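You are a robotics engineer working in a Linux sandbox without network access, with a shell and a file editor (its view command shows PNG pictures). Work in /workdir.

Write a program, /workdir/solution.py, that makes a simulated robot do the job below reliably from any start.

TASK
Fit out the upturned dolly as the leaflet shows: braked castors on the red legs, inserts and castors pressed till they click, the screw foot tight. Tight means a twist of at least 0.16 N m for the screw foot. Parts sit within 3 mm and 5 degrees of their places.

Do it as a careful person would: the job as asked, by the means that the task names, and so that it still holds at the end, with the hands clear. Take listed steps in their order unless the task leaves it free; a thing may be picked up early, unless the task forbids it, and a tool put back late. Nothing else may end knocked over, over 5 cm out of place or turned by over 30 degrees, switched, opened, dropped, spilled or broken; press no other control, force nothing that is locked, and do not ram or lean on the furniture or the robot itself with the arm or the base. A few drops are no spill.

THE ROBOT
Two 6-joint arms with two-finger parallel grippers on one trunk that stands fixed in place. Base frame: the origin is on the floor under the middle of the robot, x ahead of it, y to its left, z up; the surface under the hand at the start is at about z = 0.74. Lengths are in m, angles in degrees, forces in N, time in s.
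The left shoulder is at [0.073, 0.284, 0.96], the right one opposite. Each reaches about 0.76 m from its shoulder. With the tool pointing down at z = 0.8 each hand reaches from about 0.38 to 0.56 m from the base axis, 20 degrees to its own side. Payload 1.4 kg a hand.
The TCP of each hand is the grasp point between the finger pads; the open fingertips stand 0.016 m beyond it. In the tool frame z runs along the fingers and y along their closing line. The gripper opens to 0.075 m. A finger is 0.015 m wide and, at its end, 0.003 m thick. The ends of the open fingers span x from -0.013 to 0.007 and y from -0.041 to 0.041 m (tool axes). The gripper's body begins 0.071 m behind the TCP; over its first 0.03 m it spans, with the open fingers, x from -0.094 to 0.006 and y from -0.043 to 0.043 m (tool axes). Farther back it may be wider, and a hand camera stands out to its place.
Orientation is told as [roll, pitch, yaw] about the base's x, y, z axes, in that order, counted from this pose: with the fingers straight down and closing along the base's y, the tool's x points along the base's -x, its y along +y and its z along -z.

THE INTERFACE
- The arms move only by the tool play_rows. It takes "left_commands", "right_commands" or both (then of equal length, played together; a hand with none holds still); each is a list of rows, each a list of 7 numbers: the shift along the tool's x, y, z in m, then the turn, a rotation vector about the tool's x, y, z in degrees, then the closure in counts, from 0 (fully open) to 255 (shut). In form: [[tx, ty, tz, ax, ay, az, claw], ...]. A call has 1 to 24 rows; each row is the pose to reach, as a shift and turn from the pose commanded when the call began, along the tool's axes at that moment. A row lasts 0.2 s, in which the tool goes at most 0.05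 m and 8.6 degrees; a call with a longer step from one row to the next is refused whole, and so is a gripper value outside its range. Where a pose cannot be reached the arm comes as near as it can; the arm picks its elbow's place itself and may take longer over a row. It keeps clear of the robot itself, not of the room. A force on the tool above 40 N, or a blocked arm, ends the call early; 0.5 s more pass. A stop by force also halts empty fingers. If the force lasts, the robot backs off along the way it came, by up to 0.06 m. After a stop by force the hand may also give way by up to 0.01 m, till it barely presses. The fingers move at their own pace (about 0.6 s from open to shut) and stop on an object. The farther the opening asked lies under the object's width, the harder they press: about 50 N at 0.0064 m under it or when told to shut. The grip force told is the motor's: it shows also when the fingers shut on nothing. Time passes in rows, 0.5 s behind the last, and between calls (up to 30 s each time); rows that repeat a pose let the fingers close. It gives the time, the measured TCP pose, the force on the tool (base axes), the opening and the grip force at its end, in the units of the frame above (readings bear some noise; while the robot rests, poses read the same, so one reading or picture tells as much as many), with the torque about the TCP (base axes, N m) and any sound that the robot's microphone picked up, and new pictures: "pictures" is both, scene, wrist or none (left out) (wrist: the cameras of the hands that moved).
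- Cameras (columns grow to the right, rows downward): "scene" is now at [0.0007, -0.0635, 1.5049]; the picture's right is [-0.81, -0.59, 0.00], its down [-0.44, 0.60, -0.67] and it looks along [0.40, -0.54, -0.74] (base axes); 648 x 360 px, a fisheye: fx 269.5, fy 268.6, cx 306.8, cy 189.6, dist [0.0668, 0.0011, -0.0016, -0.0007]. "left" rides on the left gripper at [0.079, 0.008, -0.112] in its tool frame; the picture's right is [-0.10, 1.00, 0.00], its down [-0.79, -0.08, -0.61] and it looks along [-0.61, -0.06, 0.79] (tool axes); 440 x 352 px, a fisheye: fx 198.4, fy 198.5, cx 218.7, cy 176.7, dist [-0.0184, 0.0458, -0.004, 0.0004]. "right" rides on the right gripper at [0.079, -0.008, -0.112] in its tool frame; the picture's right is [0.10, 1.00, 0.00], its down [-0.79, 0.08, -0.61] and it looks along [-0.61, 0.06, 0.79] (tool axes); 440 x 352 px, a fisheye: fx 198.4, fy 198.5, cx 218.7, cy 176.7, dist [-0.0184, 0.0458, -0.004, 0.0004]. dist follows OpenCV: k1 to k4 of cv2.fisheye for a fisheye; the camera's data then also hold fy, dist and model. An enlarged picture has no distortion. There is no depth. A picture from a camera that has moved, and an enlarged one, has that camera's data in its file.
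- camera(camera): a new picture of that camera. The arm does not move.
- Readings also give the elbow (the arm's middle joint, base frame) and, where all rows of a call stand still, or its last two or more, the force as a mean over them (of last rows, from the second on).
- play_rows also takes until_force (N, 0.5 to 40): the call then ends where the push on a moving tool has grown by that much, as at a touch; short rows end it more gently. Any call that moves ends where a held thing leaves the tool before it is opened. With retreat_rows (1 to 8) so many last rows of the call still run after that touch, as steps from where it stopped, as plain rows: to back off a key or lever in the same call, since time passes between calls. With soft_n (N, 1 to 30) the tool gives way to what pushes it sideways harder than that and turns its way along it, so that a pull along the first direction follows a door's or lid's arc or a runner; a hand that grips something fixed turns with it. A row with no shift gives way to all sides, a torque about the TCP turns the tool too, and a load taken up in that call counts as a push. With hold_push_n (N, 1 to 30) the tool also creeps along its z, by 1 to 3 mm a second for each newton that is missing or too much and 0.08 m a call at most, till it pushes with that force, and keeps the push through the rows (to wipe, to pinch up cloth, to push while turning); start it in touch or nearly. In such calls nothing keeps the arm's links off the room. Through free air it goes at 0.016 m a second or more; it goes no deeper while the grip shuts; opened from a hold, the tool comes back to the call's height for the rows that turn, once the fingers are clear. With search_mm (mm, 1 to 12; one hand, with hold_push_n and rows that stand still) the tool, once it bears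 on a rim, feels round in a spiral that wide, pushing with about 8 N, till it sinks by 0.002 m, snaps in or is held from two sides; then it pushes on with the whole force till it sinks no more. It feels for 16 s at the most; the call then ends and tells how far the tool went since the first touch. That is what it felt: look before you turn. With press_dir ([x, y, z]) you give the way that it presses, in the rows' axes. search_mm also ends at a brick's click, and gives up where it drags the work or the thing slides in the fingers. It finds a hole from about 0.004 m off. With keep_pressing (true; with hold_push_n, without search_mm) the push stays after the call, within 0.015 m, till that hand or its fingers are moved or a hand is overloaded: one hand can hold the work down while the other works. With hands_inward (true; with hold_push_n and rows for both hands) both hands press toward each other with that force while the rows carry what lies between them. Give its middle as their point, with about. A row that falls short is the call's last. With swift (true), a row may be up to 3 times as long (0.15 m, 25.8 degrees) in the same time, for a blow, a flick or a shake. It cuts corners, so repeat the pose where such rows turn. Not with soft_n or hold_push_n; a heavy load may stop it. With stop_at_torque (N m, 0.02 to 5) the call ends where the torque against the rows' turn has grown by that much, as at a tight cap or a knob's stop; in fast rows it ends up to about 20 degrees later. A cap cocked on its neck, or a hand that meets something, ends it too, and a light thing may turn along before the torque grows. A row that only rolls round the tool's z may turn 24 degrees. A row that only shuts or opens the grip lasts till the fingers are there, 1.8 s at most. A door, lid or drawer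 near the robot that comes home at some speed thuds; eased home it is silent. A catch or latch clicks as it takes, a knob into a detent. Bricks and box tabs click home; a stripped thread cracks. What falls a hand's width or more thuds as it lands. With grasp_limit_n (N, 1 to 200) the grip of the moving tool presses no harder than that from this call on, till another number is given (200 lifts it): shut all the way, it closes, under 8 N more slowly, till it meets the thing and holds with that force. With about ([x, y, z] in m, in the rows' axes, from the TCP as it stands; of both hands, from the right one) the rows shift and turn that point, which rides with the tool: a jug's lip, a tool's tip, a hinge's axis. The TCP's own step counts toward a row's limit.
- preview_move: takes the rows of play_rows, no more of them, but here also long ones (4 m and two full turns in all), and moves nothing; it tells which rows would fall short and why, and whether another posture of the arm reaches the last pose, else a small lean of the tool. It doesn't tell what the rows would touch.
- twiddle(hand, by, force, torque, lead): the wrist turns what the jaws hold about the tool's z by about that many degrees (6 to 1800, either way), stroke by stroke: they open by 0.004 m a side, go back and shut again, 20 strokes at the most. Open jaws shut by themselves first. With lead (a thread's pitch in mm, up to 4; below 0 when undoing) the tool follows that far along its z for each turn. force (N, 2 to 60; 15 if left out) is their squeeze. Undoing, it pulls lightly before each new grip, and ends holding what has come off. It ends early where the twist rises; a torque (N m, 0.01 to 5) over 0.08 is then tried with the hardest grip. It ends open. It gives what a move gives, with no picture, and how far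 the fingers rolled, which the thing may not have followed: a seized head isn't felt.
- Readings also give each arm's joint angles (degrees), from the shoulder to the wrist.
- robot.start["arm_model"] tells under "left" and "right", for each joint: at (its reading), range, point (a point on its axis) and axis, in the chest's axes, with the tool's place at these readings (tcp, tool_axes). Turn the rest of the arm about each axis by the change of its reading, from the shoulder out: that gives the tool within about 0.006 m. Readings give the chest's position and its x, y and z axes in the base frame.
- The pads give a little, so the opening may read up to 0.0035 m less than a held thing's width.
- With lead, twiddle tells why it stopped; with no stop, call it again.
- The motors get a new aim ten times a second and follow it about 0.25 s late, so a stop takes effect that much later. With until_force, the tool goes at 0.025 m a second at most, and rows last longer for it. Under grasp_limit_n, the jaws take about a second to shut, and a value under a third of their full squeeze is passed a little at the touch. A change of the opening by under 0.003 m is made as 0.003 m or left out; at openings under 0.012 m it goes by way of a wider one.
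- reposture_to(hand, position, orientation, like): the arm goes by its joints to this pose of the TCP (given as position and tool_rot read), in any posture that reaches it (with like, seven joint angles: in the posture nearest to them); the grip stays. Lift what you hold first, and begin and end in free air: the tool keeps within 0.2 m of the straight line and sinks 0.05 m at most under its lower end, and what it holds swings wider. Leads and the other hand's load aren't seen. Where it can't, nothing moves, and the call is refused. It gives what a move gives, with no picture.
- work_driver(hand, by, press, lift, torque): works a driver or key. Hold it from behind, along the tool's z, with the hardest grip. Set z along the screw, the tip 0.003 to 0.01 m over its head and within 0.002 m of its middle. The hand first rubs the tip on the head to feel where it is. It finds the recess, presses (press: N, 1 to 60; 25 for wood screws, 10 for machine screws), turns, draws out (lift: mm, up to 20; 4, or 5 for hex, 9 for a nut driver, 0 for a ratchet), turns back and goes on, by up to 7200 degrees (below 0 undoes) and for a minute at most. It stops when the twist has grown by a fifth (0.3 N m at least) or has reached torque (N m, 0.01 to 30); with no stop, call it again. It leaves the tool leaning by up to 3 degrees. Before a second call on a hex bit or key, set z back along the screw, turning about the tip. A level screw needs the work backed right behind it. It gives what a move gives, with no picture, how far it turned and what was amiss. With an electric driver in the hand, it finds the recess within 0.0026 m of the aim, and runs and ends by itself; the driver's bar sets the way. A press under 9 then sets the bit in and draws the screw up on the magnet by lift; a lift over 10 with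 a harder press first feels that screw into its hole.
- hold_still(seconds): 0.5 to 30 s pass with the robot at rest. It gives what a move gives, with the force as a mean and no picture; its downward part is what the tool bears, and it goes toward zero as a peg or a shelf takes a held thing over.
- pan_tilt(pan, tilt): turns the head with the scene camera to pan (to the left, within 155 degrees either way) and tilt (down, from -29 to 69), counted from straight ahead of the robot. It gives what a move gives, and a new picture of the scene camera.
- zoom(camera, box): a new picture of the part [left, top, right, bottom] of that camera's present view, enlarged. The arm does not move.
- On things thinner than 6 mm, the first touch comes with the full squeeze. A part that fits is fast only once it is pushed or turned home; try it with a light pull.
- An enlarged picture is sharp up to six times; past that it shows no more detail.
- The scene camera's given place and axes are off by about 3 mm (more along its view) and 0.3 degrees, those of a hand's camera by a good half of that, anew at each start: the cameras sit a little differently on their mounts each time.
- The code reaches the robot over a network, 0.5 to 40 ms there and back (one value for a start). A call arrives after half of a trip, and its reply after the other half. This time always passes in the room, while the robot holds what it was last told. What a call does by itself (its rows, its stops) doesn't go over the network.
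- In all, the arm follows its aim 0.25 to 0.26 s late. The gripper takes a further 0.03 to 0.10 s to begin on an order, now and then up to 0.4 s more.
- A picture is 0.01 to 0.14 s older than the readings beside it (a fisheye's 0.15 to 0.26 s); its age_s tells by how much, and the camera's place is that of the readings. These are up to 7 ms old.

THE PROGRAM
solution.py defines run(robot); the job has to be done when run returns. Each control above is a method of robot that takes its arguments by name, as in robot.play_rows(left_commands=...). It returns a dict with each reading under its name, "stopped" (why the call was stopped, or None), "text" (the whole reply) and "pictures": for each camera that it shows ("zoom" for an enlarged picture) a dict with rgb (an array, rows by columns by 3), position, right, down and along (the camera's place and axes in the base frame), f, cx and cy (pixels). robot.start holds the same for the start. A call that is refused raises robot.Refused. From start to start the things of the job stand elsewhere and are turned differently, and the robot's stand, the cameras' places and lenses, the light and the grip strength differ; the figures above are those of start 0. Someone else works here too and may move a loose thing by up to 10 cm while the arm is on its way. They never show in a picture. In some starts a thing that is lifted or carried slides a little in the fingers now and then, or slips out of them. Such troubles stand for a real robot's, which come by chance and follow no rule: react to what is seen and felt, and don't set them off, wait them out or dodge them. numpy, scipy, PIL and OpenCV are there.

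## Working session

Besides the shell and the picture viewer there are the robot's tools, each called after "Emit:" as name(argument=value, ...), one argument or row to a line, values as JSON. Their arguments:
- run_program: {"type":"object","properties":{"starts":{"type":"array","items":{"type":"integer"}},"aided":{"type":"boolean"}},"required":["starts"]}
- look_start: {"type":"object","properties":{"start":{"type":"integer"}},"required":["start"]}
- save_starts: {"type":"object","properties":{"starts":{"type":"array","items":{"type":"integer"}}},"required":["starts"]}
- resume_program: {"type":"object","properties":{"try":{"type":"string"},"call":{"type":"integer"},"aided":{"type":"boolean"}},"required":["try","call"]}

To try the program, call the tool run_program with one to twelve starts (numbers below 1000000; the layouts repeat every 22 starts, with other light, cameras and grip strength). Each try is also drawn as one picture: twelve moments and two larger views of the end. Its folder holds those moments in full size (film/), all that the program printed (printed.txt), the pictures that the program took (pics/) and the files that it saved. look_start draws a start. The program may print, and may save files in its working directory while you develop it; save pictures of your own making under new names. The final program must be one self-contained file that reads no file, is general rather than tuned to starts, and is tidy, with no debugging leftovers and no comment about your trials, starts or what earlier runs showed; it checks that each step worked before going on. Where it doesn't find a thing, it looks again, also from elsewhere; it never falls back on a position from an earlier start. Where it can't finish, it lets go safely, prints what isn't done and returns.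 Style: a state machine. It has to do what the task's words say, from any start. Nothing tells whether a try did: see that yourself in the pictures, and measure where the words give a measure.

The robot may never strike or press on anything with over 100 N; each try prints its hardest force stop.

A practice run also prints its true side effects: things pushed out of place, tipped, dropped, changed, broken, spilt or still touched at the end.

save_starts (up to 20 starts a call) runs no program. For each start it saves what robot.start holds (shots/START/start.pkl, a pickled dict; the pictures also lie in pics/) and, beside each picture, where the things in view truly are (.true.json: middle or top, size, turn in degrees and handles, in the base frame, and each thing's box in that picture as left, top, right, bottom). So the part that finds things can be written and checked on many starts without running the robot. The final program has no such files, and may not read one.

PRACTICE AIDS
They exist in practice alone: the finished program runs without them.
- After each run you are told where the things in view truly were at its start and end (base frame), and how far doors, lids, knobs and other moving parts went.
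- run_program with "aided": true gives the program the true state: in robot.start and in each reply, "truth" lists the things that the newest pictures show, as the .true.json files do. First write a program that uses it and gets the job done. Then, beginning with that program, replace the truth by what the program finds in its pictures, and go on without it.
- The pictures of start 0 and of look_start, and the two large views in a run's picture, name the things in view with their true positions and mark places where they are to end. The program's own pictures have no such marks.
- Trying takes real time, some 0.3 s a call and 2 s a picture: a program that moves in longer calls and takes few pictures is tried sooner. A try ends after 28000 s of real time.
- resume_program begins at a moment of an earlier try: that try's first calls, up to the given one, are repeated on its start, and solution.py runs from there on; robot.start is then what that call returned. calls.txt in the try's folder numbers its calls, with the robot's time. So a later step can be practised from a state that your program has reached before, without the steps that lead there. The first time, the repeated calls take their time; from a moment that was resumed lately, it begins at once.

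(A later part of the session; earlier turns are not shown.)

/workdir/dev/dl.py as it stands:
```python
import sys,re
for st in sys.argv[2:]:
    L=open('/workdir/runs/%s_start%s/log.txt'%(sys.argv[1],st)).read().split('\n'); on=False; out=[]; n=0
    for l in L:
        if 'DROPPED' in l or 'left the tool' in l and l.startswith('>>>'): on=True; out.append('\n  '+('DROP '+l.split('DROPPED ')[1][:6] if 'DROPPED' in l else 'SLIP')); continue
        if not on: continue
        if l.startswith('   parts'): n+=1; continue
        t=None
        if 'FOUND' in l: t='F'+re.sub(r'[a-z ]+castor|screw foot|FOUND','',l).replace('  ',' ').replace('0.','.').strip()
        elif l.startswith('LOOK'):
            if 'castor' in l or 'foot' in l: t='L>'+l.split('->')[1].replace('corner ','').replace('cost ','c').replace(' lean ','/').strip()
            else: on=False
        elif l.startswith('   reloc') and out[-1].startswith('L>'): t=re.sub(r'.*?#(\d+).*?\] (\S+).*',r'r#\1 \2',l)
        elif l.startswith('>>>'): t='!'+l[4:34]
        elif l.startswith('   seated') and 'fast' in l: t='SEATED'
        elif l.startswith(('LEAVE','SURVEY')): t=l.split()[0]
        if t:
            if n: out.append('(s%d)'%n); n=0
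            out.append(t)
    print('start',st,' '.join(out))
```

Emit:
run_program(
  starts=[28,29,35,36,37,38,39,41,44,45,46,48],
)

```text
start 28: the program ran to its end; ended at 1564 s after 782 calls; force stops 0; side effects: none; picture: runs/044_start28/film.png
truly, at the start (base frame, m): end buffer middle [0.256, -0.77, 0.752], turned -109.0 degrees; bumper ring middle [0.226, 0.01, 0.748], turned -99.0 degrees; end buffer middle [0.308, -0.774, 0.752], turned 74.0 degrees; bumper ring middle [0.323, 0.032, 0.748], turned -65.0 degrees; end buffer middle [0.37, -0.721, 0.752], turned -105.0 degrees; bumper ring middle [0.418, 0.027, 0.748], turned -63.0 degrees; end buffer middle [0.423, -0.727, 0.752], turned 50.0 degrees; bumper ring middle [0.61, -0.057, 0.748], turned -107.0 degrees; leg insert middle [0.221, -0.522, 0.756], turned -125.0 degrees; plain castor middle [0.23, -0.167, 0.792], turned -80.0 degrees; leg insert middle [0.324, -0.583, 0.756], turned -99.0 degrees; plain castor middle [0.414, -0.136, 0.792], turned -80.0 degrees; leg insert middle [0.441, -0.606, 0.756], turned -115.0 degrees; braked castor middle [0.292, -0.16, 0.792], turned -80.0 degrees; leg insert middle [0.5, -0.616, 0.756], turned -81.0 degrees; braked castor middle [0.475, -0.129, 0.792], turned -80.0 degrees
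truly, at the end (base frame, m): end buffer middle [0.459, -0.588, 0.752], turned 90.0 degrees; bumper ring middle [0.28, -0.548, 0.773], turned 180.0 degrees; end buffer middle [0.279, -0.587, 0.752], turned 90.0 degrees; bumper ring middle [0.462, -0.306, 0.773], turned 180.0 degrees; end buffer middle [0.282, -0.265, 0.752], turned -90.0 degrees; bumper ring middle [0.282, -0.304, 0.773], turned 179.0 degrees; end buffer middle [0.462, -0.266, 0.752], turned -91.0 degrees; bumper ring middle [0.459, -0.55, 0.773], turned 179.0 degrees; plain castor middle [0.281, -0.314, 0.838], turned -90.0 degrees; leg insert middle [0.279, -0.548, 0.799], turned 179.0 degrees; plain castor middle [0.461, -0.316, 0.838], turned -91.0 degrees; leg insert middle [0.281, -0.304, 0.799], turned 90.0 degrees; braked castor middle [0.28, -0.562, 0.838], turned -89.0 degrees; leg insert middle [0.459, -0.549, 0.799], turned -90.0 degrees; braked castor middle [0.459, -0.563, 0.838], turned -90.0 degrees; screw foot middle [0.37, -0.427, 0.82], turned -1.0 degrees
grasp: DROPPED plain castor
grasp: DROPPED braked castor
The dolly is fitted out.

start 29: the program ran to its end; ended at 2290 s after 1015 calls; force stops 0; side effects: none; picture: runs/044_start29/film.png
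truly, at the start (base frame, m): end buffer middle [0.218, -0.724, 0.752], turned -90.0 degrees; bumper ring middle [0.233, -0.031, 0.748], turned -104.0 degrees; end buffer middle [0.301, -0.732, 0.752], turned 82.0 degrees; bumper ring middle [0.314, 0.003, 0.748], turned -99.0 degrees; end buffer middle [0.48, -0.686, 0.752], turned -124.0 degrees; bumper ring middle [0.402, 0.018, 0.748], turned -85.0 degrees; end buffer middle [0.419, -0.704, 0.752], turned 51.0 degrees; bumper ring middle [0.531, 0.026, 0.748], turned -63.0 degrees; leg insert middle [0.368, -0.597, 0.756], turned -103.0 degrees; plain castor middle [0.34, -0.125, 0.792], turned -88.0 degrees; leg insert middle [0.266, -0.683, 0.756], turned -86.0 degrees; plain castor middle [0.526, -0.118, 0.792], turned -88.0 degrees; leg insert middle [0.274, -0.602, 0.756], turned -72.0 degrees; braked castor middle [0.402, -0.125, 0.792], turned -88.0 degrees; leg insert middle [0.531, -0.667, 0.756], turned -80.0 degrees; braked castor middle [0.588, -0.119, 0.792], turned -88.0 degrees
truly, at the end (base frame, m): end buffer middle [0.28, -0.552, 0.752], turned 90.0 degrees; bumper ring middle [0.28, -0.513, 0.773], turned 90.0 degrees; end buffer middle [0.46, -0.551, 0.752], turned 90.0 degrees; bumper ring middle [0.28, -0.269, 0.773], turned 90.0 degrees; end buffer middle [0.28, -0.229, 0.752], turned -90.0 degrees; bumper ring middle [0.461, -0.268, 0.773], turned 179.0 degrees; end buffer middle [0.46, -0.229, 0.752], turned -90.0 degrees; bumper ring middle [0.46, -0.512, 0.773], turned 180.0 degrees; plain castor middle [0.28, -0.279, 0.838], turned -90.0 degrees; leg insert middle [0.281, -0.512, 0.799], turned 180.0 degrees; plain castor middle [0.46, -0.279, 0.838], turned -90.0 degrees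; braked castor middle [0.281, -0.526, 0.838], turned -89.0 degrees; leg insert middle [0.461, -0.512, 0.799], turned 0.0 degrees; braked castor middle [0.288, 0.011, 0.755], turned 150.0 degrees; screw foot middle [0.371, -0.39, 0.82], turned -139.0 degrees; dolly frame middle [0.371, -0.39, 0.772], turned -90.0 degrees
grasp: DROPPED screw foot
grasp: the arm was stopped (stopped in row 7 (right hand): the held thing left the tool; the commanded pose is now the measured one)
grasp: the fingers do not get round the screw foot
grasp: DROPPED plain castor
grasp: DROPPED braked castor
grasp: the fingers have missed the braked castor
grasp: the fingers have missed the braked castor
grasp: the fingers have missed the braked castor
grasp: the fingers have missed the braked castor
grasp: a pose is out of reach
Not done: braked castor at the red corner 2

start 35: the program ran to its end; ended at 1907 s after 884 calls; force stops 0; side effects: none; picture: runs/044_start35/film.png
truly, at the start (base frame, m): end buffer middle [0.326, -0.6, 0.752], turned -109.0 degrees; bumper ring middle [0.244, -0.003, 0.748], turned -107.0 degrees; end buffer middle [0.25, -0.711, 0.752], turned 104.0 degrees; bumper ring middle [0.342, 0.006, 0.748], turned -89.0 degrees; end buffer middle [0.383, -0.758, 0.752], turned -96.0 degrees; bumper ring middle [0.425, -0.02, 0.748], turned -75.0 degrees; end buffer middle [0.457, -0.747, 0.752], turned 92.0 degrees; bumper ring middle [0.615, -0.1, 0.748], turned -100.0 degrees; leg insert middle [0.334, -0.732, 0.756], turned -70.0 degrees; plain castor middle [0.258, -0.144, 0.792], turned -87.0 degrees; leg insert middle [0.277, -0.603, 0.756], turned -87.0 degrees; plain castor middle [0.444, -0.133, 0.792], turned -87.0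 degrees; leg insert middle [0.465, -0.609, 0.756], turned -78.0 degrees; braked castor middle [0.321, -0.144, 0.792], turned -87.0 degrees; leg insert middle [0.417, -0.696, 0.756], turned -65.0 degrees; braked castor middle [0.506, -0.133, 0.792], turned -87.0 degrees
truly, at the end (base frame, m): end buffer middle [0.46, -0.59, 0.752], turned 90.0 degrees; bumper ring middle [0.459, -0.307, 0.773], turned 91.0 degrees; end buffer middle [0.28, -0.591, 0.752], turned 90.0 degrees; bumper ring middle [0.28, -0.551, 0.773], turned 90.0 degrees; end buffer middle [0.459, -0.266, 0.752], turned -91.0 degrees; bumper ring middle [0.279, -0.308, 0.773], turned -179.0 degrees; end buffer middle [0.278, -0.269, 0.752], turned -90.0 degrees; bumper ring middle [0.46, -0.551, 0.773], turned -180.0 degrees; leg insert middle [0.28, -0.552, 0.799], turned 0.0 degrees; plain castor middle [0.279, -0.318, 0.838], turned -90.0 degrees; leg insert middle [0.279, -0.308, 0.799], turned -180.0 degrees; plain castor middle [0.459, -0.317, 0.838], turned -90.0 degrees; leg insert middle [0.459, -0.307, 0.799], turned -90.0 degrees; braked castor middle [0.46, -0.564, 0.838], turned -89.0 degrees; leg insert middle [0.46, -0.551, 0.799], turned -90.0 degrees; braked castor middle [0.28, -0.565, 0.838], turned -89.0 degrees
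check: no free way for the hand
grasp: DROPPED screw foot
grasp: DROPPED plain castor
grasp: DROPPED braked castor
The dolly is fitted out.

start 36: the program ran to its end; ended at 1850 s after 906 calls; force stops 0; side effects: none; picture: runs/044_start36/film.png
truly, at the start (base frame, m): end buffer middle [0.255, -0.714, 0.752], turned -77.0 degrees; bumper ring middle [0.242, -0.034, 0.748], turned -110.0 degrees; end buffer middle [0.347, -0.608, 0.752], turned 67.0 degrees; bumper ring middle [0.336, -0.007, 0.748], turned -83.0 degrees; end buffer middle [0.343, -0.768, 0.752], turned -112.0 degrees; bumper ring middle [0.422, 0.001, 0.748], turned -106.0 degrees; end buffer middle [0.349, -0.704, 0.752], turned 68.0 degrees; bumper ring middle [0.567, -0.012, 0.748], turned -52.0 degrees; leg insert middle [0.233, -0.583, 0.756], turned -93.0 degrees; plain castor middle [0.248, -0.152, 0.792], turned -88.0 degrees; leg insert middle [0.294, -0.585, 0.756], turned -76.0 degrees; plain castor middle [0.434, -0.146, 0.792], turned -88.0 degrees; leg insert middle [0.364, -0.655, 0.756], turned -87.0 degrees; braked castor middle [0.31, -0.153, 0.792], turned -88.0 degrees; leg insert middle [0.554, -0.584, 0.756], turned -80.0 degrees; braked castor middle [0.496, -0.148, 0.792], turned -88.0 degrees
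truly, at the end (base frame, m): end buffer middle [0.278, -0.589, 0.752], turned 89.0 degrees; bumper ring middle [0.278, -0.549, 0.773], turned 89.0 degrees; end buffer middle [0.462, -0.268, 0.752], turned -90.0 degrees; bumper ring middle [0.281, -0.306, 0.773], turned 179.0 degrees; end buffer middle [0.281, -0.266, 0.752], turned -90.0 degrees; bumper ring middle [0.461, -0.308, 0.773], turned 89.0 degrees; end buffer middle [0.458, -0.591, 0.752], turned 89.0 degrees; bumper ring middle [0.459, -0.552, 0.773], turned 179.0 degrees; leg insert middle [0.461, -0.308, 0.799], turned -91.0 degrees; plain castor middle [0.461, -0.318, 0.838], turned -90.0 degrees; leg insert middle [0.281, -0.306, 0.799], turned 179.0 degrees; plain castor middle [0.281, -0.316, 0.838], turned -91.0 degrees; leg insert middle [0.278, -0.55, 0.799], turned 179.0 degrees; braked castor middle [0.279, -0.563, 0.838], turned -89.0 degrees; leg insert middle [0.458, -0.552, 0.799], turned 179.0 degrees; braked castor middle [0.458, -0.565, 0.838], turned -91.0 degrees
grasp: DROPPED screw foot
grasp: DROPPED plain castor
grasp: DROPPED braked castor
The dolly is fitted out.

start 37: the program ran to its end; ended at 1616 s after 787 calls; force stops 0; side effects: none; picture: runs/044_start37/film.png
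truly, at the start (base frame, m): end buffer middle [0.238, -0.719, 0.752], turned -120.0 degrees; bumper ring middle [0.248, -0.009, 0.748], turned -83.0 degrees; end buffer middle [0.299, -0.737, 0.752], turned 127.0 degrees; bumper ring middle [0.34, 0.026, 0.748], turned -84.0 degrees; end buffer middle [0.488, -0.681, 0.752], turned -90.0 degrees; bumper ring middle [0.42, 0.031, 0.748], turned -89.0 degrees; end buffer middle [0.412, -0.776, 0.752], turned 55.0 degrees; bumper ring middle [0.58, -0.024, 0.748], turned -58.0 degrees; leg insert middle [0.236, -0.671, 0.756], turned -94.0 degrees; plain castor middle [0.232, -0.17, 0.792], turned -77.0 degrees; leg insert middle [0.296, -0.635, 0.756], turned -97.0 degrees; plain castor middle [0.413, -0.13, 0.792], turned -77.0 degrees; leg insert middle [0.433, -0.602, 0.756], turned -81.0 degrees; braked castor middle [0.293, -0.16, 0.792], turned -77.0 degrees; leg insert middle [0.442, -0.669, 0.756], turned -121.0 degrees; braked castor middle [0.474, -0.119, 0.792], turned -77.0 degrees
truly, at the end (base frame, m): end buffer middle [0.459, -0.582, 0.752], turned 90.0 degrees; bumper ring middle [0.28, -0.543, 0.773], turned -180.0 degrees; end buffer middle [0.279, -0.582, 0.752], turned 90.0 degrees; bumper ring middle [0.458, -0.299, 0.773], turned -180.0 degrees; end buffer middle [0.279, -0.26, 0.752], turned -89.0 degrees; bumper ring middle [0.278, -0.299, 0.773], turned -180.0 degrees; end buffer middle [0.459, -0.26, 0.752], turned -90.0 degrees; bumper ring middle [0.459, -0.542, 0.773], turned -90.0 degrees; leg insert middle [0.459, -0.299, 0.799], turned 90.0 degrees; plain castor middle [0.279, -0.31, 0.838], turned -90.0 degrees; leg insert middle [0.279, -0.543, 0.799], turned -180.0 degrees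; plain castor middle [0.459, -0.309, 0.838], turned -90.0 degrees; leg insert middle [0.279, -0.299, 0.799], turned -180.0 degrees; braked castor middle [0.28, -0.557, 0.838], turned -88.0 degrees; leg insert middle [0.459, -0.543, 0.799], turned 180.0 degrees; braked castor middle [0.46, -0.557, 0.838], turned -90.0 degrees
grasp: DROPPED plain castor
grasp: DROPPED braked castor
The dolly is fitted out.

start 38: the program ran to its end; ended at 992 s after 468 calls; force stops 0; side effects: none; picture: runs/044_start38/film.png
truly, at the start (base frame, m): end buffer middle [0.247, -0.707, 0.752], turned -101.0 degrees; bumper ring middle [0.231, 0.028, 0.748], turned -116.0 degrees; end buffer middle [0.298, -0.781, 0.752], turned 81.0 degrees; bumper ring middle [0.337, 0.032, 0.748], turned -85.0 degrees; end buffer middle [0.333, -0.731, 0.752], turned -75.0 degrees; bumper ring middle [0.419, 0.015, 0.748], turned -87.0 degrees; end buffer middle [0.384, -0.77, 0.752], turned 83.0 degrees; bumper ring middle [0.517, 0.029, 0.748], turned -100.0 degrees; leg insert middle [0.257, -0.595, 0.756], turned -79.0 degrees; plain castor middle [0.276, -0.122, 0.792], turned -90.0 degrees; leg insert middle [0.366, -0.609, 0.756], turned -104.0 degrees; plain castor middle [0.462, -0.123, 0.792], turned -90.0 degrees; leg insert middle [0.483, -0.632, 0.756], turned -110.0 degrees; braked castor middle [0.338, -0.126, 0.792], turned -90.0 degrees; leg insert middle [0.427, -0.654, 0.756], turned -57.0 degrees; braked castor middle [0.524, -0.127, 0.792], turned -90.0 degrees
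truly, at the end (base frame, m): end buffer middle [0.279, -0.588, 0.752], turned 90.0 degrees; bumper ring middle [0.231, 0.028, 0.748], turned -116.0 degrees; end buffer middle [0.459, -0.589, 0.752], turned 90.0 degrees; bumper ring middle [0.298, 0.037, 0.748], turned 120.0 degrees; end buffer middle [0.282, -0.265, 0.752], turned -91.0 degrees; bumper ring middle [0.419, 0.015, 0.748], turned -87.0 degrees; end buffer middle [0.461, -0.267, 0.752], turned -91.0 degrees; bumper ring middle [0.517, 0.029, 0.748], turned -100.0 degrees; leg insert middle [0.224, -0.636, 0.756], turned -89.0 degrees; plain castor middle [0.276, -0.122, 0.792], turned -90.0 degrees; leg insert middle [0.366, -0.609, 0.756], turned -104.0 degrees; plain castor middle [0.462, -0.123, 0.792], turned -90.0 degrees; leg insert middle [0.483, -0.632, 0.756], turned -110.0 degrees; braked castor middle [0.338, -0.126, 0.792], turned -90.0 degrees; leg insert middle [0.427, -0.654, 0.756], turned -57.0 degrees; braked castor middle [0.524, -0.127, 0.792], turned -90.0 degrees
grasp: DROPPED screw foot
grasp: the fingers have missed the screw foot
Not done: screw foot at the middle boss, bumper ring at the blue corner 1, bumper ring at the blue corner 2, bumper ring at the red corner 1, bumper ring at the red corner 2, leg insert at the blue corner 1, leg insert at the blue corner 2, leg insert at the red corner 1, leg insert at the red corner 2, plain castor at the blue corner 1, plain castor at the blue corner 2, braked castor at the red corner 1, braked castor at the red corner 2

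start 39: the program ran to its end; ended at 1914 s after 921 calls; force stops 0; side effects: none; picture: runs/044_start39/film.png
truly, at the start (base frame, m): end buffer middle [0.243, -0.761, 0.752], turned -63.0 degrees; bumper ring middle [0.243, -0.011, 0.748], turned -94.0 degrees; end buffer middle [0.301, -0.766, 0.752], turned 74.0 degrees; bumper ring middle [0.32, 0.032, 0.748], turned -99.0 degrees; end buffer middle [0.348, -0.732, 0.752], turned -101.0 degrees; bumper ring middle [0.42, -0.006, 0.748], turned -100.0 degrees; end buffer middle [0.463, -0.747, 0.752], turned 67.0 degrees; bumper ring middle [0.514, 0.015, 0.748], turned -116.0 degrees; leg insert middle [0.222, -0.578, 0.756], turned -106.0 degrees; plain castor middle [0.229, -0.119, 0.792], turned -93.0 degrees; leg insert middle [0.296, -0.704, 0.756], turned -94.0 degrees; plain castor middle [0.415, -0.128, 0.792], turned -93.0 degrees; leg insert middle [0.293, -0.587, 0.756], turned -107.0 degrees; braked castor middle [0.291, -0.126, 0.792], turned -93.0 degrees; leg insert middle [0.528, -0.524, 0.756], turned -44.0 degrees; braked castor middle [0.477, -0.134, 0.792], turned -93.0 degrees
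truly, at the end (base frame, m): end buffer middle [0.277, -0.574, 0.752], turned 90.0 degrees; bumper ring middle [0.277, -0.536, 0.773], turned 90.0 degrees; end buffer middle [0.457, -0.575, 0.752], turned 90.0 degrees; bumper ring middle [0.458, -0.293, 0.773], turned 89.0 degrees; end buffer middle [0.279, -0.252, 0.752], turned -90.0 degrees; bumper ring middle [0.278, -0.292, 0.773], turned 180.0 degrees; end buffer middle [0.459, -0.253, 0.752], turned -90.0 degrees; bumper ring middle [0.457, -0.536, 0.773], turned 89.0 degrees; leg insert middle [0.459, -0.292, 0.799], turned 89.0 degrees; plain castor middle [0.459, -0.303, 0.838], turned -90.0 degrees; leg insert middle [0.277, -0.535, 0.799], turned 180.0 degrees; plain castor middle [0.278, -0.302, 0.838], turned -91.0 degrees; leg insert middle [0.279, -0.291, 0.799], turned 90.0 degrees; braked castor middle [0.277, -0.549, 0.838], turned -89.0 degrees; leg insert middle [0.457, -0.536, 0.799], turned -1.0 degrees; braked castor middle [0.457, -0.55, 0.838], turned -91.0 degrees
grasp: DROPPED plain castor
grasp: DROPPED braked castor
The dolly is fitted out.

start 41: the program ran to its end; ended at 756 s after 429 calls; force stops 0; side effects: none; picture: runs/044_start41/film.png
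truly, at the start (base frame, m): end buffer middle [0.222, -0.703, 0.752], turned -80.0 degrees; bumper ring middle [0.235, 0.022, 0.748], turned -125.0 degrees; end buffer middle [0.303, -0.786, 0.752], turned 71.0 degrees; bumper ring middle [0.334, 0.005, 0.748], turned -84.0 degrees; bumper ring middle [0.417, -0.004, 0.748], turned -81.0 degrees; end buffer middle [0.435, -0.718, 0.752], turned 70.0 degrees; bumper ring middle [0.624, -0.037, 0.748], turned -81.0 degrees; leg insert middle [0.262, -0.598, 0.756], turned -95.0 degrees; plain castor middle [0.281, -0.123, 0.792], turned -91.0 degrees; leg insert middle [0.333, -0.588, 0.756], turned -118.0 degrees; plain castor middle [0.467, -0.126, 0.792], turned -91.0 degrees; leg insert middle [0.444, -0.595, 0.756], turned -62.0 degrees; braked castor middle [0.343, -0.127, 0.792], turned -91.0 degrees; leg insert middle [0.52, -0.558, 0.756], turned -81.0 degrees; braked castor middle [0.529, -0.13, 0.792], turned -91.0 degrees; screw foot middle [0.405, -0.114, 0.795], turned 179.0 degrees
truly, at the end (base frame, m): end buffer middle [0.46, -0.573, 0.752], turned 90.0 degrees; bumper ring middle [0.235, 0.022, 0.748], turned -125.0 degrees; end buffer middle [0.28, -0.573, 0.752], turned 90.0 degrees; bumper ring middle [0.334, 0.005, 0.748], turned -84.0 degrees; end buffer middle [0.262, -0.657, 0.755], turned 90.0 degrees; bumper ring middle [0.417, -0.004, 0.748], turned -81.0 degrees; end buffer middle [0.279, -0.251, 0.752], turned -90.0 degrees; bumper ring middle [0.624, -0.037, 0.748], turned -81.0 degrees; leg insert middle [0.218, -0.659, 0.756], turned -90.0 degrees; plain castor middle [0.281, -0.123, 0.792], turned -91.0 degrees; leg insert middle [0.333, -0.588, 0.756], turned -118.0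 degrees; plain castor middle [0.467, -0.126, 0.792], turned -91.0 degrees; leg insert middle [0.392, -0.558, 0.756], turned 0.0 degrees; braked castor middle [0.343, -0.127, 0.792], turned -91.0 degrees; leg insert middle [0.52, -0.558, 0.756], turned -81.0 degrees; braked castor middle [0.529, -0.13, 0.792], turned -91.0 degrees
Not done: end buffer at the blue corner 2, screw foot at the middle boss, bumper ring at the blue corner 1, bumper ring at the blue corner 2, bumper ring at the red corner 1, bumper ring at the red corner 2, leg insert at the blue corner 1, leg insert at the blue corner 2, leg insert at the red corner 1, leg insert at the red corner 2, plain castor at the blue corner 1, plain castor at the blue corner 2, braked castor at the red corner 1, braked castor at the red corner 2

start 44: the program ran to its end; ended at 2107 s after 836 calls; force stops 0; side effects: none; picture: runs/044_start44/film.png
truly, at the start (base frame, m): end buffer middle [0.256, -0.701, 0.752], turned -86.0 degrees; bumper ring middle [0.228, 0.021, 0.748], turned -99.0 degrees; end buffer middle [0.259, -0.758, 0.752], turned 106.0 degrees; bumper ring middle [0.333, 0.031, 0.748], turned -79.0 degrees; end buffer middle [0.373, -0.75, 0.752], turned -70.0 degrees; bumper ring middle [0.416, -0.018, 0.748], turned -94.0 degrees; end buffer middle [0.494, -0.719, 0.752], turned 65.0 degrees; bumper ring middle [0.557, 0.009, 0.748], turned -68.0 degrees; leg insert middle [0.306, -0.698, 0.756], turned -91.0 degrees; plain castor middle [0.24, -0.119, 0.792], turned -97.0 degrees; leg insert middle [0.223, -0.605, 0.756], turned -118.0 degrees; plain castor middle [0.424, -0.143, 0.792], turned -97.0 degrees; leg insert middle [0.358, -0.62, 0.756],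 turned -74.0 degrees; braked castor middle [0.301, -0.13, 0.792], turned -97.0 degrees; leg insert middle [0.308, -0.624, 0.756], turned -70.0 degrees; braked castor middle [0.486, -0.154, 0.792], turned -97.0 degrees
truly, at the end (base frame, m): end buffer middle [0.278, -0.588, 0.752], turned 90.0 degrees; bumper ring middle [0.457, -0.55, 0.773], turned 90.0 degrees; end buffer middle [0.458, -0.589, 0.752], turned 90.0 degrees; bumper ring middle [0.278, -0.548, 0.773], turned 89.0 degrees; end buffer middle [0.28, -0.265, 0.752], turned -90.0 degrees; bumper ring middle [0.28, -0.305, 0.773], turned 179.0 degrees; end buffer middle [0.46, -0.267, 0.752], turned -91.0 degrees; bumper ring middle [0.46, -0.306, 0.773], turned 179.0 degrees; leg insert middle [0.458, -0.55, 0.799], turned 179.0 degrees; plain castor middle [0.28, -0.315, 0.838], turned -91.0 degrees; leg insert middle [0.28, -0.304, 0.799], turned 90.0 degrees; plain castor middle [0.46, -0.317, 0.838], turned -91.0 degrees; leg insert middle [0.46, -0.306, 0.799], turned 179.0 degrees; braked castor middle [0.243, -0.16, 0.775], turned 2.0 degrees; leg insert middle [0.278, -0.548, 0.799], turned 179.0 degrees; braked castor middle [0.278, -0.562, 0.838], turned -89.0 degrees
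grasp: DROPPED screw foot
grasp: DROPPED plain castor
grasp: DROPPED braked castor
Not done: braked castor at the red corner 2

start 45: the program ran to its end; ended at 1533 s after 777 calls; force stops 0; side effects: none; picture: runs/044_start45/film.png
truly, at the start (base frame, m): end buffer middle [0.246, -0.753, 0.752], turned -110.0 degrees; bumper ring middle [0.236, -0.017, 0.748], turned -85.0 degrees; end buffer middle [0.301, -0.751, 0.752], turned 83.0 degrees; bumper ring middle [0.317, 0.023, 0.748], turned -83.0 degrees; end buffer middle [0.469, -0.767, 0.752], turned -92.0 degrees; bumper ring middle [0.424, 0.024, 0.748], turned -108.0 degrees; end buffer middle [0.475, -0.719, 0.752], turned 83.0 degrees; bumper ring middle [0.538, -0.011, 0.748], turned -83.0 degrees; leg insert middle [0.216, -0.692, 0.756], turned -112.0 degrees; plain castor middle [0.296, -0.13, 0.792], turned -87.0 degrees; leg insert middle [0.294, -0.626, 0.756], turned -125.0 degrees; plain castor middle [0.482, -0.122, 0.792], turned -87.0 degrees; leg insert middle [0.477, -0.652, 0.756], turned -99.0 degrees; braked castor middle [0.359, -0.131, 0.792], turned -87.0 degrees; braked castor middle [0.544, -0.122, 0.792], turned -87.0 degrees; screw foot middle [0.42, -0.114, 0.795], turned -177.0 degrees
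truly, at the end (base frame, m): end buffer middle [0.278, -0.574, 0.752], turned 90.0 degrees; bumper ring middle [0.278, -0.534, 0.773], turned 180.0 degrees; end buffer middle [0.458, -0.575, 0.752], turned 90.0 degrees; bumper ring middle [0.279, -0.291, 0.773], turned 90.0 degrees; end buffer middle [0.46, -0.252, 0.752], turned -90.0 degrees; bumper ring middle [0.46, -0.292, 0.773], turned 92.0 degrees; end buffer middle [0.28, -0.251, 0.752], turned -90.0 degrees; bumper ring middle [0.458, -0.536, 0.773], turned -91.0 degrees; plain castor middle [0.279, -0.301, 0.838], turned -90.0 degrees; plain castor middle [0.459, -0.302, 0.838], turned -90.0 degrees; leg insert middle [0.458, -0.536, 0.799], turned 180.0 degrees; braked castor middle [0.278, -0.548, 0.838], turned -89.0 degrees; leg insert middle [0.278, -0.534, 0.799], turned -90.0 degrees; braked castor middle [0.458, -0.549, 0.838], turned -91.0 degrees; screw foot middle [0.369, -0.413, 0.82], turned -1.0 degrees; dolly frame middle [0.369, -0.413, 0.772], turned -90.0 degrees
grasp: DROPPED plain castor
grasp: DROPPED braked castor
The dolly is fitted out.

start 46: the program ran to its end; ended at 1802 s after 848 calls; force stops 0; side effects: none; picture: runs/044_start46/film.png
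truly, at the start (base frame, m): end buffer middle [0.249, -0.729, 0.752], turned -96.0 degrees; bumper ring middle [0.235, 0.015, 0.748], turned -83.0 degrees; end buffer middle [0.313, -0.713, 0.752], turned 75.0 degrees; bumper ring middle [0.324, 0.003, 0.748], turned -114.0 degrees; end buffer middle [0.375, -0.769, 0.752], turned -115.0 degrees; bumper ring middle [0.424, -0.021, 0.748], turned -90.0 degrees; end buffer middle [0.545, -0.721, 0.752], turned 54.0 degrees; bumper ring middle [0.56, -0.035, 0.748], turned -94.0 degrees; leg insert middle [0.378, -0.704, 0.756], turned -80.0 degrees; plain castor middle [0.258, -0.165, 0.792], turned -83.0 degrees; leg insert middle [0.293, -0.655, 0.756], turned -108.0 degrees; plain castor middle [0.443, -0.142, 0.792], turned -83.0 degrees; leg insert middle [0.381, -0.608, 0.756], turned -67.0 degrees; braked castor middle [0.32, -0.161, 0.792], turned -83.0 degrees; leg insert middle [0.446, -0.669, 0.756], turned -81.0 degrees; braked castor middle [0.505, -0.137, 0.792], turned -83.0 degrees
truly, at the end (base frame, m): end buffer middle [0.459, -0.583, 0.752], turned 90.0 degrees; bumper ring middle [0.28, -0.544, 0.773], turned -180.0 degrees; end buffer middle [0.279, -0.583, 0.752], turned 90.0 degrees; bumper ring middle [0.459, -0.3, 0.773], turned 89.0 degrees; end buffer middle [0.46, -0.26, 0.752], turned -90.0 degrees; bumper ring middle [0.279, -0.3, 0.773], turned 90.0 degrees; end buffer middle [0.28, -0.26, 0.752], turned -90.0 degrees; bumper ring middle [0.459, -0.544, 0.773], turned -89.0 degrees; plain castor middle [0.28, -0.31, 0.838], turned -90.0 degrees; plain castor middle [0.46, -0.31, 0.838], turned -90.0 degrees; braked castor middle [0.279, -0.557, 0.838], turned -89.0 degrees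; leg insert middle [0.459, -0.544, 0.799], turned 0.0 degrees; braked castor middle [0.459, -0.558, 0.838], turned -90.0 degrees; screw foot middle [0.369, -0.422, 0.82], turned -1.0 degrees; dolly frame middle [0.369, -0.422, 0.772], turned -90.0 degrees
grasp: DROPPED screw foot
grasp: DROPPED plain castor
grasp: DROPPED braked castor
grasp: the fingers have missed the braked castor
grasp: the fingers have missed the braked castor
grasp: the fingers have missed the braked castor
The dolly is fitted out.

start 48: the program ran to its end; ended at 1718 s after 807 calls; force stops 0; side effects: none; picture: runs/044_start48/film.png
truly, at the start (base frame, m): end buffer middle [0.25, -0.715, 0.752], turned -95.0 degrees; bumper ring middle [0.229, 0.023, 0.748], turned -85.0 degrees; end buffer middle [0.408, -0.789, 0.752], turned 74.0 degrees; bumper ring middle [0.32, 0.013, 0.748], turned -113.0 degrees; end buffer middle [0.345, -0.767, 0.752], turned -113.0 degrees; bumper ring middle [0.411, -0.032, 0.748], turned -95.0 degrees; end buffer middle [0.475, -0.659, 0.752], turned 88.0 degrees; bumper ring middle [0.552, -0.055, 0.748], turned -118.0 degrees; leg insert middle [0.223, -0.653, 0.756], turned -119.0 degrees; plain castor middle [0.229, -0.182, 0.792], turned -87.0 degrees; leg insert middle [0.232, -0.535, 0.756], turned -117.0 degrees; plain castor middle [0.415, -0.172, 0.792], turned -87.0 degrees; leg insert middle [0.333, -0.59, 0.756], turned -76.0 degrees; braked castor middle [0.291, -0.182, 0.792], turned -87.0 degrees; leg insert middle [0.5, -0.59, 0.756], turned -116.0 degrees; braked castor middle [0.477, -0.172, 0.792], turned -87.0 degrees
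truly, at the end (base frame, m): end buffer middle [0.279, -0.589, 0.752], turned 90.0 degrees; bumper ring middle [0.278, -0.55, 0.773], turned 180.0 degrees; end buffer middle [0.28, -0.266, 0.752], turned -89.0 degrees; bumper ring middle [0.28, -0.306, 0.773], turned 90.0 degrees; end buffer middle [0.458, -0.59, 0.752], turned 89.0 degrees; bumper ring middle [0.46, -0.307, 0.773], turned 180.0 degrees; end buffer middle [0.46, -0.267, 0.752], turned -89.0 degrees; bumper ring middle [0.458, -0.551, 0.773], turned 90.0 degrees; leg insert middle [0.46, -0.307, 0.799], turned 89.0 degrees; plain castor middle [0.28, -0.316, 0.838], turned -90.0 degrees; leg insert middle [0.279, -0.55, 0.799], turned 179.0 degrees; plain castor middle [0.46, -0.317, 0.838], turned -90.0 degrees; leg insert middle [0.28, -0.306, 0.799], turned 180.0 degrees; braked castor middle [0.32, -0.324, 0.78], turned 80.0 degrees; leg insert middle [0.459, -0.551, 0.799], turned 179.0 degrees; braked castor middle [0.279, -0.563, 0.838], turned -89.0 degrees
grasp: DROPPED plain castor
grasp: DROPPED braked castor
grasp: the braked castor is no longer before the fingers
grasp: the braked castor is no longer before the fingers
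grasp: the braked castor is no longer before the fingers
grasp: the braked castor is no longer before the fingers
grasp: the braked castor is no longer before the fingers
grasp: the braked castor is no longer before the fingers
grasp: the braked castor is no longer before the fingers
Not done: braked castor at the red corner 2
```

```bash
cd /workdir; ls; ls runs | tail -15; wc -l src/*; python dev/dl.py 044 41 | cut -c1-220 | tail -80
```

```text
__pycache__
dev
pics
runs
shots
solution.py
src
start0
043_start6
043_start8
043_start9
044_start28
044_start29
044_start35
044_start36
044_start37
044_start38
044_start39
044_start41
044_start44
044_start45
044_start46
044_start48
    88 src/a_geometry.py
   354 src/b_vision.py
   204 src/c_arm.py
   280 src/d_things.py
    97 src/e_space.py
   210 src/f_find.py
   220 src/g_hand.py
   295 src/h_plan.py
   183 src/i_eyes.py
   490 src/j_job.py
  2421 total
start 41 
```

```bash
cd /workdir; ls runs/044_start41 | head -30; wc -l runs/044_start41/log.txt; cat dev/dl.py; cat dev/log.py; cat runs/044_start41/printed.txt | tail -20
```

```text
calls.txt
film
film.png
job_106.pkl
job_127.pkl
job_157.pkl
job_172.pkl
job_188.pkl
job_220.pkl
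job_236.pkl
job_253.pkl
job_267.pkl
job_282.pkl
job_296.pkl
job_31.pkl
job_312.pkl
job_326.pkl
job_340.pkl
job_354.pkl
job_368.pkl
job_383.pkl
job_397.pkl
job_412.pkl
job_427.pkl
job_49.pkl
job_66.pkl
job_91.pkl
log.txt
pics
printed.txt
298 runs/044_start41/log.txt
import sys,re
for st in sys.argv[2:]:
    L=open('/workdir/runs/%s_start%s/log.txt'%(sys.argv[1],st)).read().split('\n'); on=False; out=[]; n=0
    for l in L:
        if 'DROPPED' in l or 'left the tool' in l and l.startswith('>>>'): on=True; out.append('\n  '+('DROP '+l.split('DROPPED ')[1][:6] if 'DROPPED' in l else 'SLIP')); continue
        if not on: continue
        if l.startswith('   parts'): n+=1; continue
        t=None
        if 'FOUND' in l: t='F'+re.sub(r'[a-z ]+castor|screw foot|FOUND','',l).replace('  ',' ').replace('0.','.').strip()
        elif l.startswith('LOOK'):
            if 'castor' in l or 'foot' in l: t='L>'+l.split('->')[1].replace('corner ','').replace('cost ','c').replace(' lean ','/').strip()
            else: on=False
        elif l.startswith('   reloc') and out[-1].startswith('L>'): t=re.sub(r'.*?#(\d+).*?\] (\S+).*',r'r#\1 \2',l)
        elif l.startswith('>>>'): t='!'+l[4:34]
        elif l.startswith('   seated') and 'fast' in l: t='SEATED'
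        elif l.startswith(('LEAVE','SURVEY')): t=l.split()[0]
        if t:
            if n: out.append('(s%d)'%n); n=0
            out.append(t)
    print('start',st,' '.join(out))


# ---- development log
import os, pickle, time, traceback
from PIL import Image
np.set_printoptions(precision=2, suppress=True, linewidth=170)
U6=np.r_[[1e3]*3,[1/DEG]*3]
LOG=open('log.txt','w',buffering=1)
def log(*a): print(*a,file=LOG)
_KNOWN=('time','position','tool_rot','ft_force','ft_torque','width','finger_force','joint angles','elbow','joints allow','chest','head pan','mean force')
class _Robot:
    def __init__(s,r): s.r=r; s.start=r.start; s.Refused=r.Refused; s.n=0; s.p=0
    def __getattr__(s,name):
        f=getattr(s.r,name)
        def call(**k):
            s.n+=1; r=f(**k); s.p+=name=='zoom'; extra=[l for l in r.get('text','').split('\n') if l and not any(w in l.split(':')[0] for w in _KNOWN)]
            if extra and name not in('zoom','camera'): log('   !',s.n,name,extra)
            return r
        return call
def _wrap(cls,name,after):
    old=getattr(cls,name)
    def new(s,*a,**k):
        pre=(s.hand.hold, s.model.dolly(), s.hand.tool(), getattr(a[0],'T',None) if a else None, s.model.tool(s.hand.arm.q)) if cls is Eyes else None
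        if cls is Eyes and (name!='find_parts' or s.upset): _snap(s,name,a)
        try: r=old(s,*a,**k)
        except Exception as e:
            after(s,e,a,pre); raise
        after(s,r,a,pre); return r
    setattr(cls,name,new)
_fits=[]
Arm.force=property(lambda s: np.array(s.reply[s.side+'_ft_force']))
SET=open('settle.txt','w',buffering=1)
_shaken=shaken
_play=Hand.play
def _hplay(s,aims,**k):
    r=_play(s,aims,**k)
    if len(aims)>=6 and np.allclose(aims[-2]-aims[-1],.6*TREMOR): _print(s.robot.n,*np.r_[aims[-1]-s.bias,s.bias,s.arm.q-aims[-1],s.arm.force].round(2),file=SET)
    return r
Hand.play=_hplay
_zoom=Hand.zoom
def _hzoom(s,*a):
    v=_zoom(s,*a); v.n=s.robot.p; return v
Hand.zoom=_hzoom
os.makedirs('snap',exist_ok=True)
def _snap(s,name,a):
    if any(isinstance(x,View) and not hasattr(x,'n') for x in a): return
    _module(); j=s.hand.job; j.arm.reply={k:v for k,v in j.arm.reply.items() if k!='pictures'}
    try:
        with open('snap/%d_%s.pkl'%(s.hand.robot.p,name),'wb') as f: _P(f).dump((j,a))
    except Exception as e: log('snap failed',repr(e))
_fs=fit_shape
def fit_shape(*a,**k):
    f=_fs(*a,**k); _fits.append(f); return f
def _best():
    f=max(_fits,key=lambda f:f.share*min(f.found,60),default=None); n=len(_fits); _fits.clear(); return 'none' if f is None else '%d/%.2f x%d'%(f.found,f.share,n)
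def _pic(s): return '#%d'%s.hand.robot.p
_wrap(Eyes,'find_dolly',lambda s,r,a,p: log('   dolly',_pic(s),_best(),r if isinstance(r,Exception) else (to_step(inverse(p[1])@s.model.dolly())*U6)[[0,1,5]],'' if isinstance(r,Exception) else 'local %s'%(((r@inverse(s.model.dolly())@s.hand.tool())[:3,3]-s.hand.tool()[:3,3])*1e3)))
_wrap(Eyes,'find_load',lambda s,r,a,p: log('   load',_pic(s),_best(),r or '',(s.hand.hold[:3,3]-p[0][:3,3])*1e3,to_step(s.hand.hold@inverse(p[0]))[3:]/DEG,'w %.1f'%(s.hand.arm.width*1e3)))
_wrap(Eyes,'seated',lambda s,r,a,p: log('   seated',_pic(s),a[0].kind.name,_best(),to_step(r)*U6 if isinstance(r,np.ndarray) else r,'fast' if a[0].fast else ''))
_wrap(Eyes,'relocate',lambda s,r,a,p: log('   reloc',_pic(s),a[0].kind.name,a[0].middle()[:2].round(2),_best(),np.r_[(carry(r.T,a[0].kind.middle)-a[0].middle())*1e3,apart(r.T,a[0].T)[1]].round(1) if isinstance(r,Fit) else r) if s.hand.state is not State.SEARCH or not (isinstance(r,Fit) and r.good(a[0].kind.likeness)) else _best())
_wrap(Eyes,'trim',lambda s,r,a,p: log('   trim',_pic(s),_best(),r,(a[0].T[:3,3]-p[3][:3,3])@p[2][:3,:3]*1e3))
_wrap(Eyes,'find_parts',lambda s,r,a,p: (_best(),log('   parts',_pic(s),'missing',[s.missing(k) for k in PARTS])))
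_wrap(Hand,'settle',lambda s,r,a,p: log('   settle',(inverse(a[0])@s.tool())[:3,3]*1e3))
_creep=Hand.creep
def creep(s,poses,point=None,force=0):
    r=_creep(s,poses,point,force)
    if s.state in(State.INSERT,State.PLUG,State.PRESS,State.POKE,State.TIGHTEN) and s.job.move.place is not None:
        m=s.job.move; T=s.tool()@(s.hold if s.part else inverse(m.grip) if s.state is State.POKE else s.hold)
        d=T[:3,3]-m.place[:3,3]; ax=m.place[:3,2]; side=unit(np.cross(Z,ax)) if abs(ax[2])<.5 else X
        if s.state is State.TIGHTEN: log('      twist %.2f'%s.arm.twist)
        else: log('      F %.1f gap %.1f side %.1f up %.1f'%(np.linalg.norm(np.atleast_2d(force)[-1]),d@ax*1e3,d@side*1e3,d@np.cross(ax,side)*1e3),s.arm.force)
    return r
Hand.creep=creep
_step=Job.step
def _logged(s,state):
    s.hand.state=state; m=s.move; t0=time.process_time()
    log('%s t=%.0f call=%d'%(state.name,s.arm.reply['time'],s.robot.n), '%s -> %s cost %.0f lean %.0f'%(m.part.kind.name+str(m.part.middle()[:2].round(2)),(m.seat.where or 'STAND %.0f'%heading(m.seat.T)) if m.seat else 'FISH' if m.place is None else m.place[:2,3].round(2),m.cost,np.arccos(min(1,-(m.part.T@m.grip)[2,2]))/DEG) if state is State.LOOK else 'twist %.2f'%s.arm.twist if state in(State.RELEASE,State.SCREW,State.TIGHTEN) else '')
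    if state is State.CHOOSE: _save(s)
    return _step(s,state)
_KINDS={k.name:k for k in PARTS+(DOLLY,RACK,LEAFLET,TRUNK)}
class _P(pickle.Pickler):
    def persistent_id(s,o): return o.name if isinstance(o,Kind) else 'robot' if isinstance(o,_Robot) else ('S',o.name) if isinstance(o,State) else ('V',o.n,o.camera.tolist()) if isinstance(o,View) else None
class _U(pickle.Unpickler):
    def persistent_load(s,k): return s.robot if k=='robot' else State[k[1]] if isinstance(k,tuple) else _KINDS[k]
    def find_class(s,m,n): return globals()[n] if n in globals() and isinstance(globals()[n],type) and not m.startswith('numpy') else super().find_class(m,n)
def _module():
    import sys,types
    m=sys.modules.get(Job.__module__)
    if m is None or getattr(m,'Job',None) is not Job:
        m=types.ModuleType(Job.__module__); m.__dict__.update(globals()); sys.modules[Job.__module__]=m
def _save(s):
    _module()
    try:
        reply=s.arm.reply; s.arm.reply={k:v for k,v in reply.items() if k!='pictures'}
        lens={k:v for k,v in s.robot.start['pictures']['right'].items()}
        with open('job_%d.pkl'%s.robot.n,'wb') as f: _P(f).dump((s,lens))
    except Exception as e: log('save failed',repr(e))
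def _load(path,robot):
    with open(path,'rb') as f:
        u=_U(f); u.robot=robot; J,lens=u.load()
    robot.start=dict(robot.start,pictures={'right':lens}); return J
Job.step=_logged
_print=print
def print(*a,**k):
    _print(*a,**k)
    if 'file' not in k: _print('>>>',*a,file=LOG)
def run(robot):
    if robot.start['time']>1:
        J=_load(RESUME,_Robot(robot)); state=State.CHOOSE
        while state is not State.END: state=J.step(state)
        return
    J=Job(_Robot(robot))
    J.hand.job=J
    J.run()
RESUME=None
Not done: end buffer at the blue corner 2, screw foot at the middle boss, bumper ring at the blue corner 1, bumper ring at the blue corner 2, bumper ring at the red corner 1, bumper ring at the red corner 2, leg insert at the blue corner 1, leg insert at the blue corner 2, leg insert at the red corner 1, leg insert at the red corner 2, plain castor at the blue corner 1, plain castor at the blue corner 2, braked castor at the red corner 1, braked castor at the red corner 2
```

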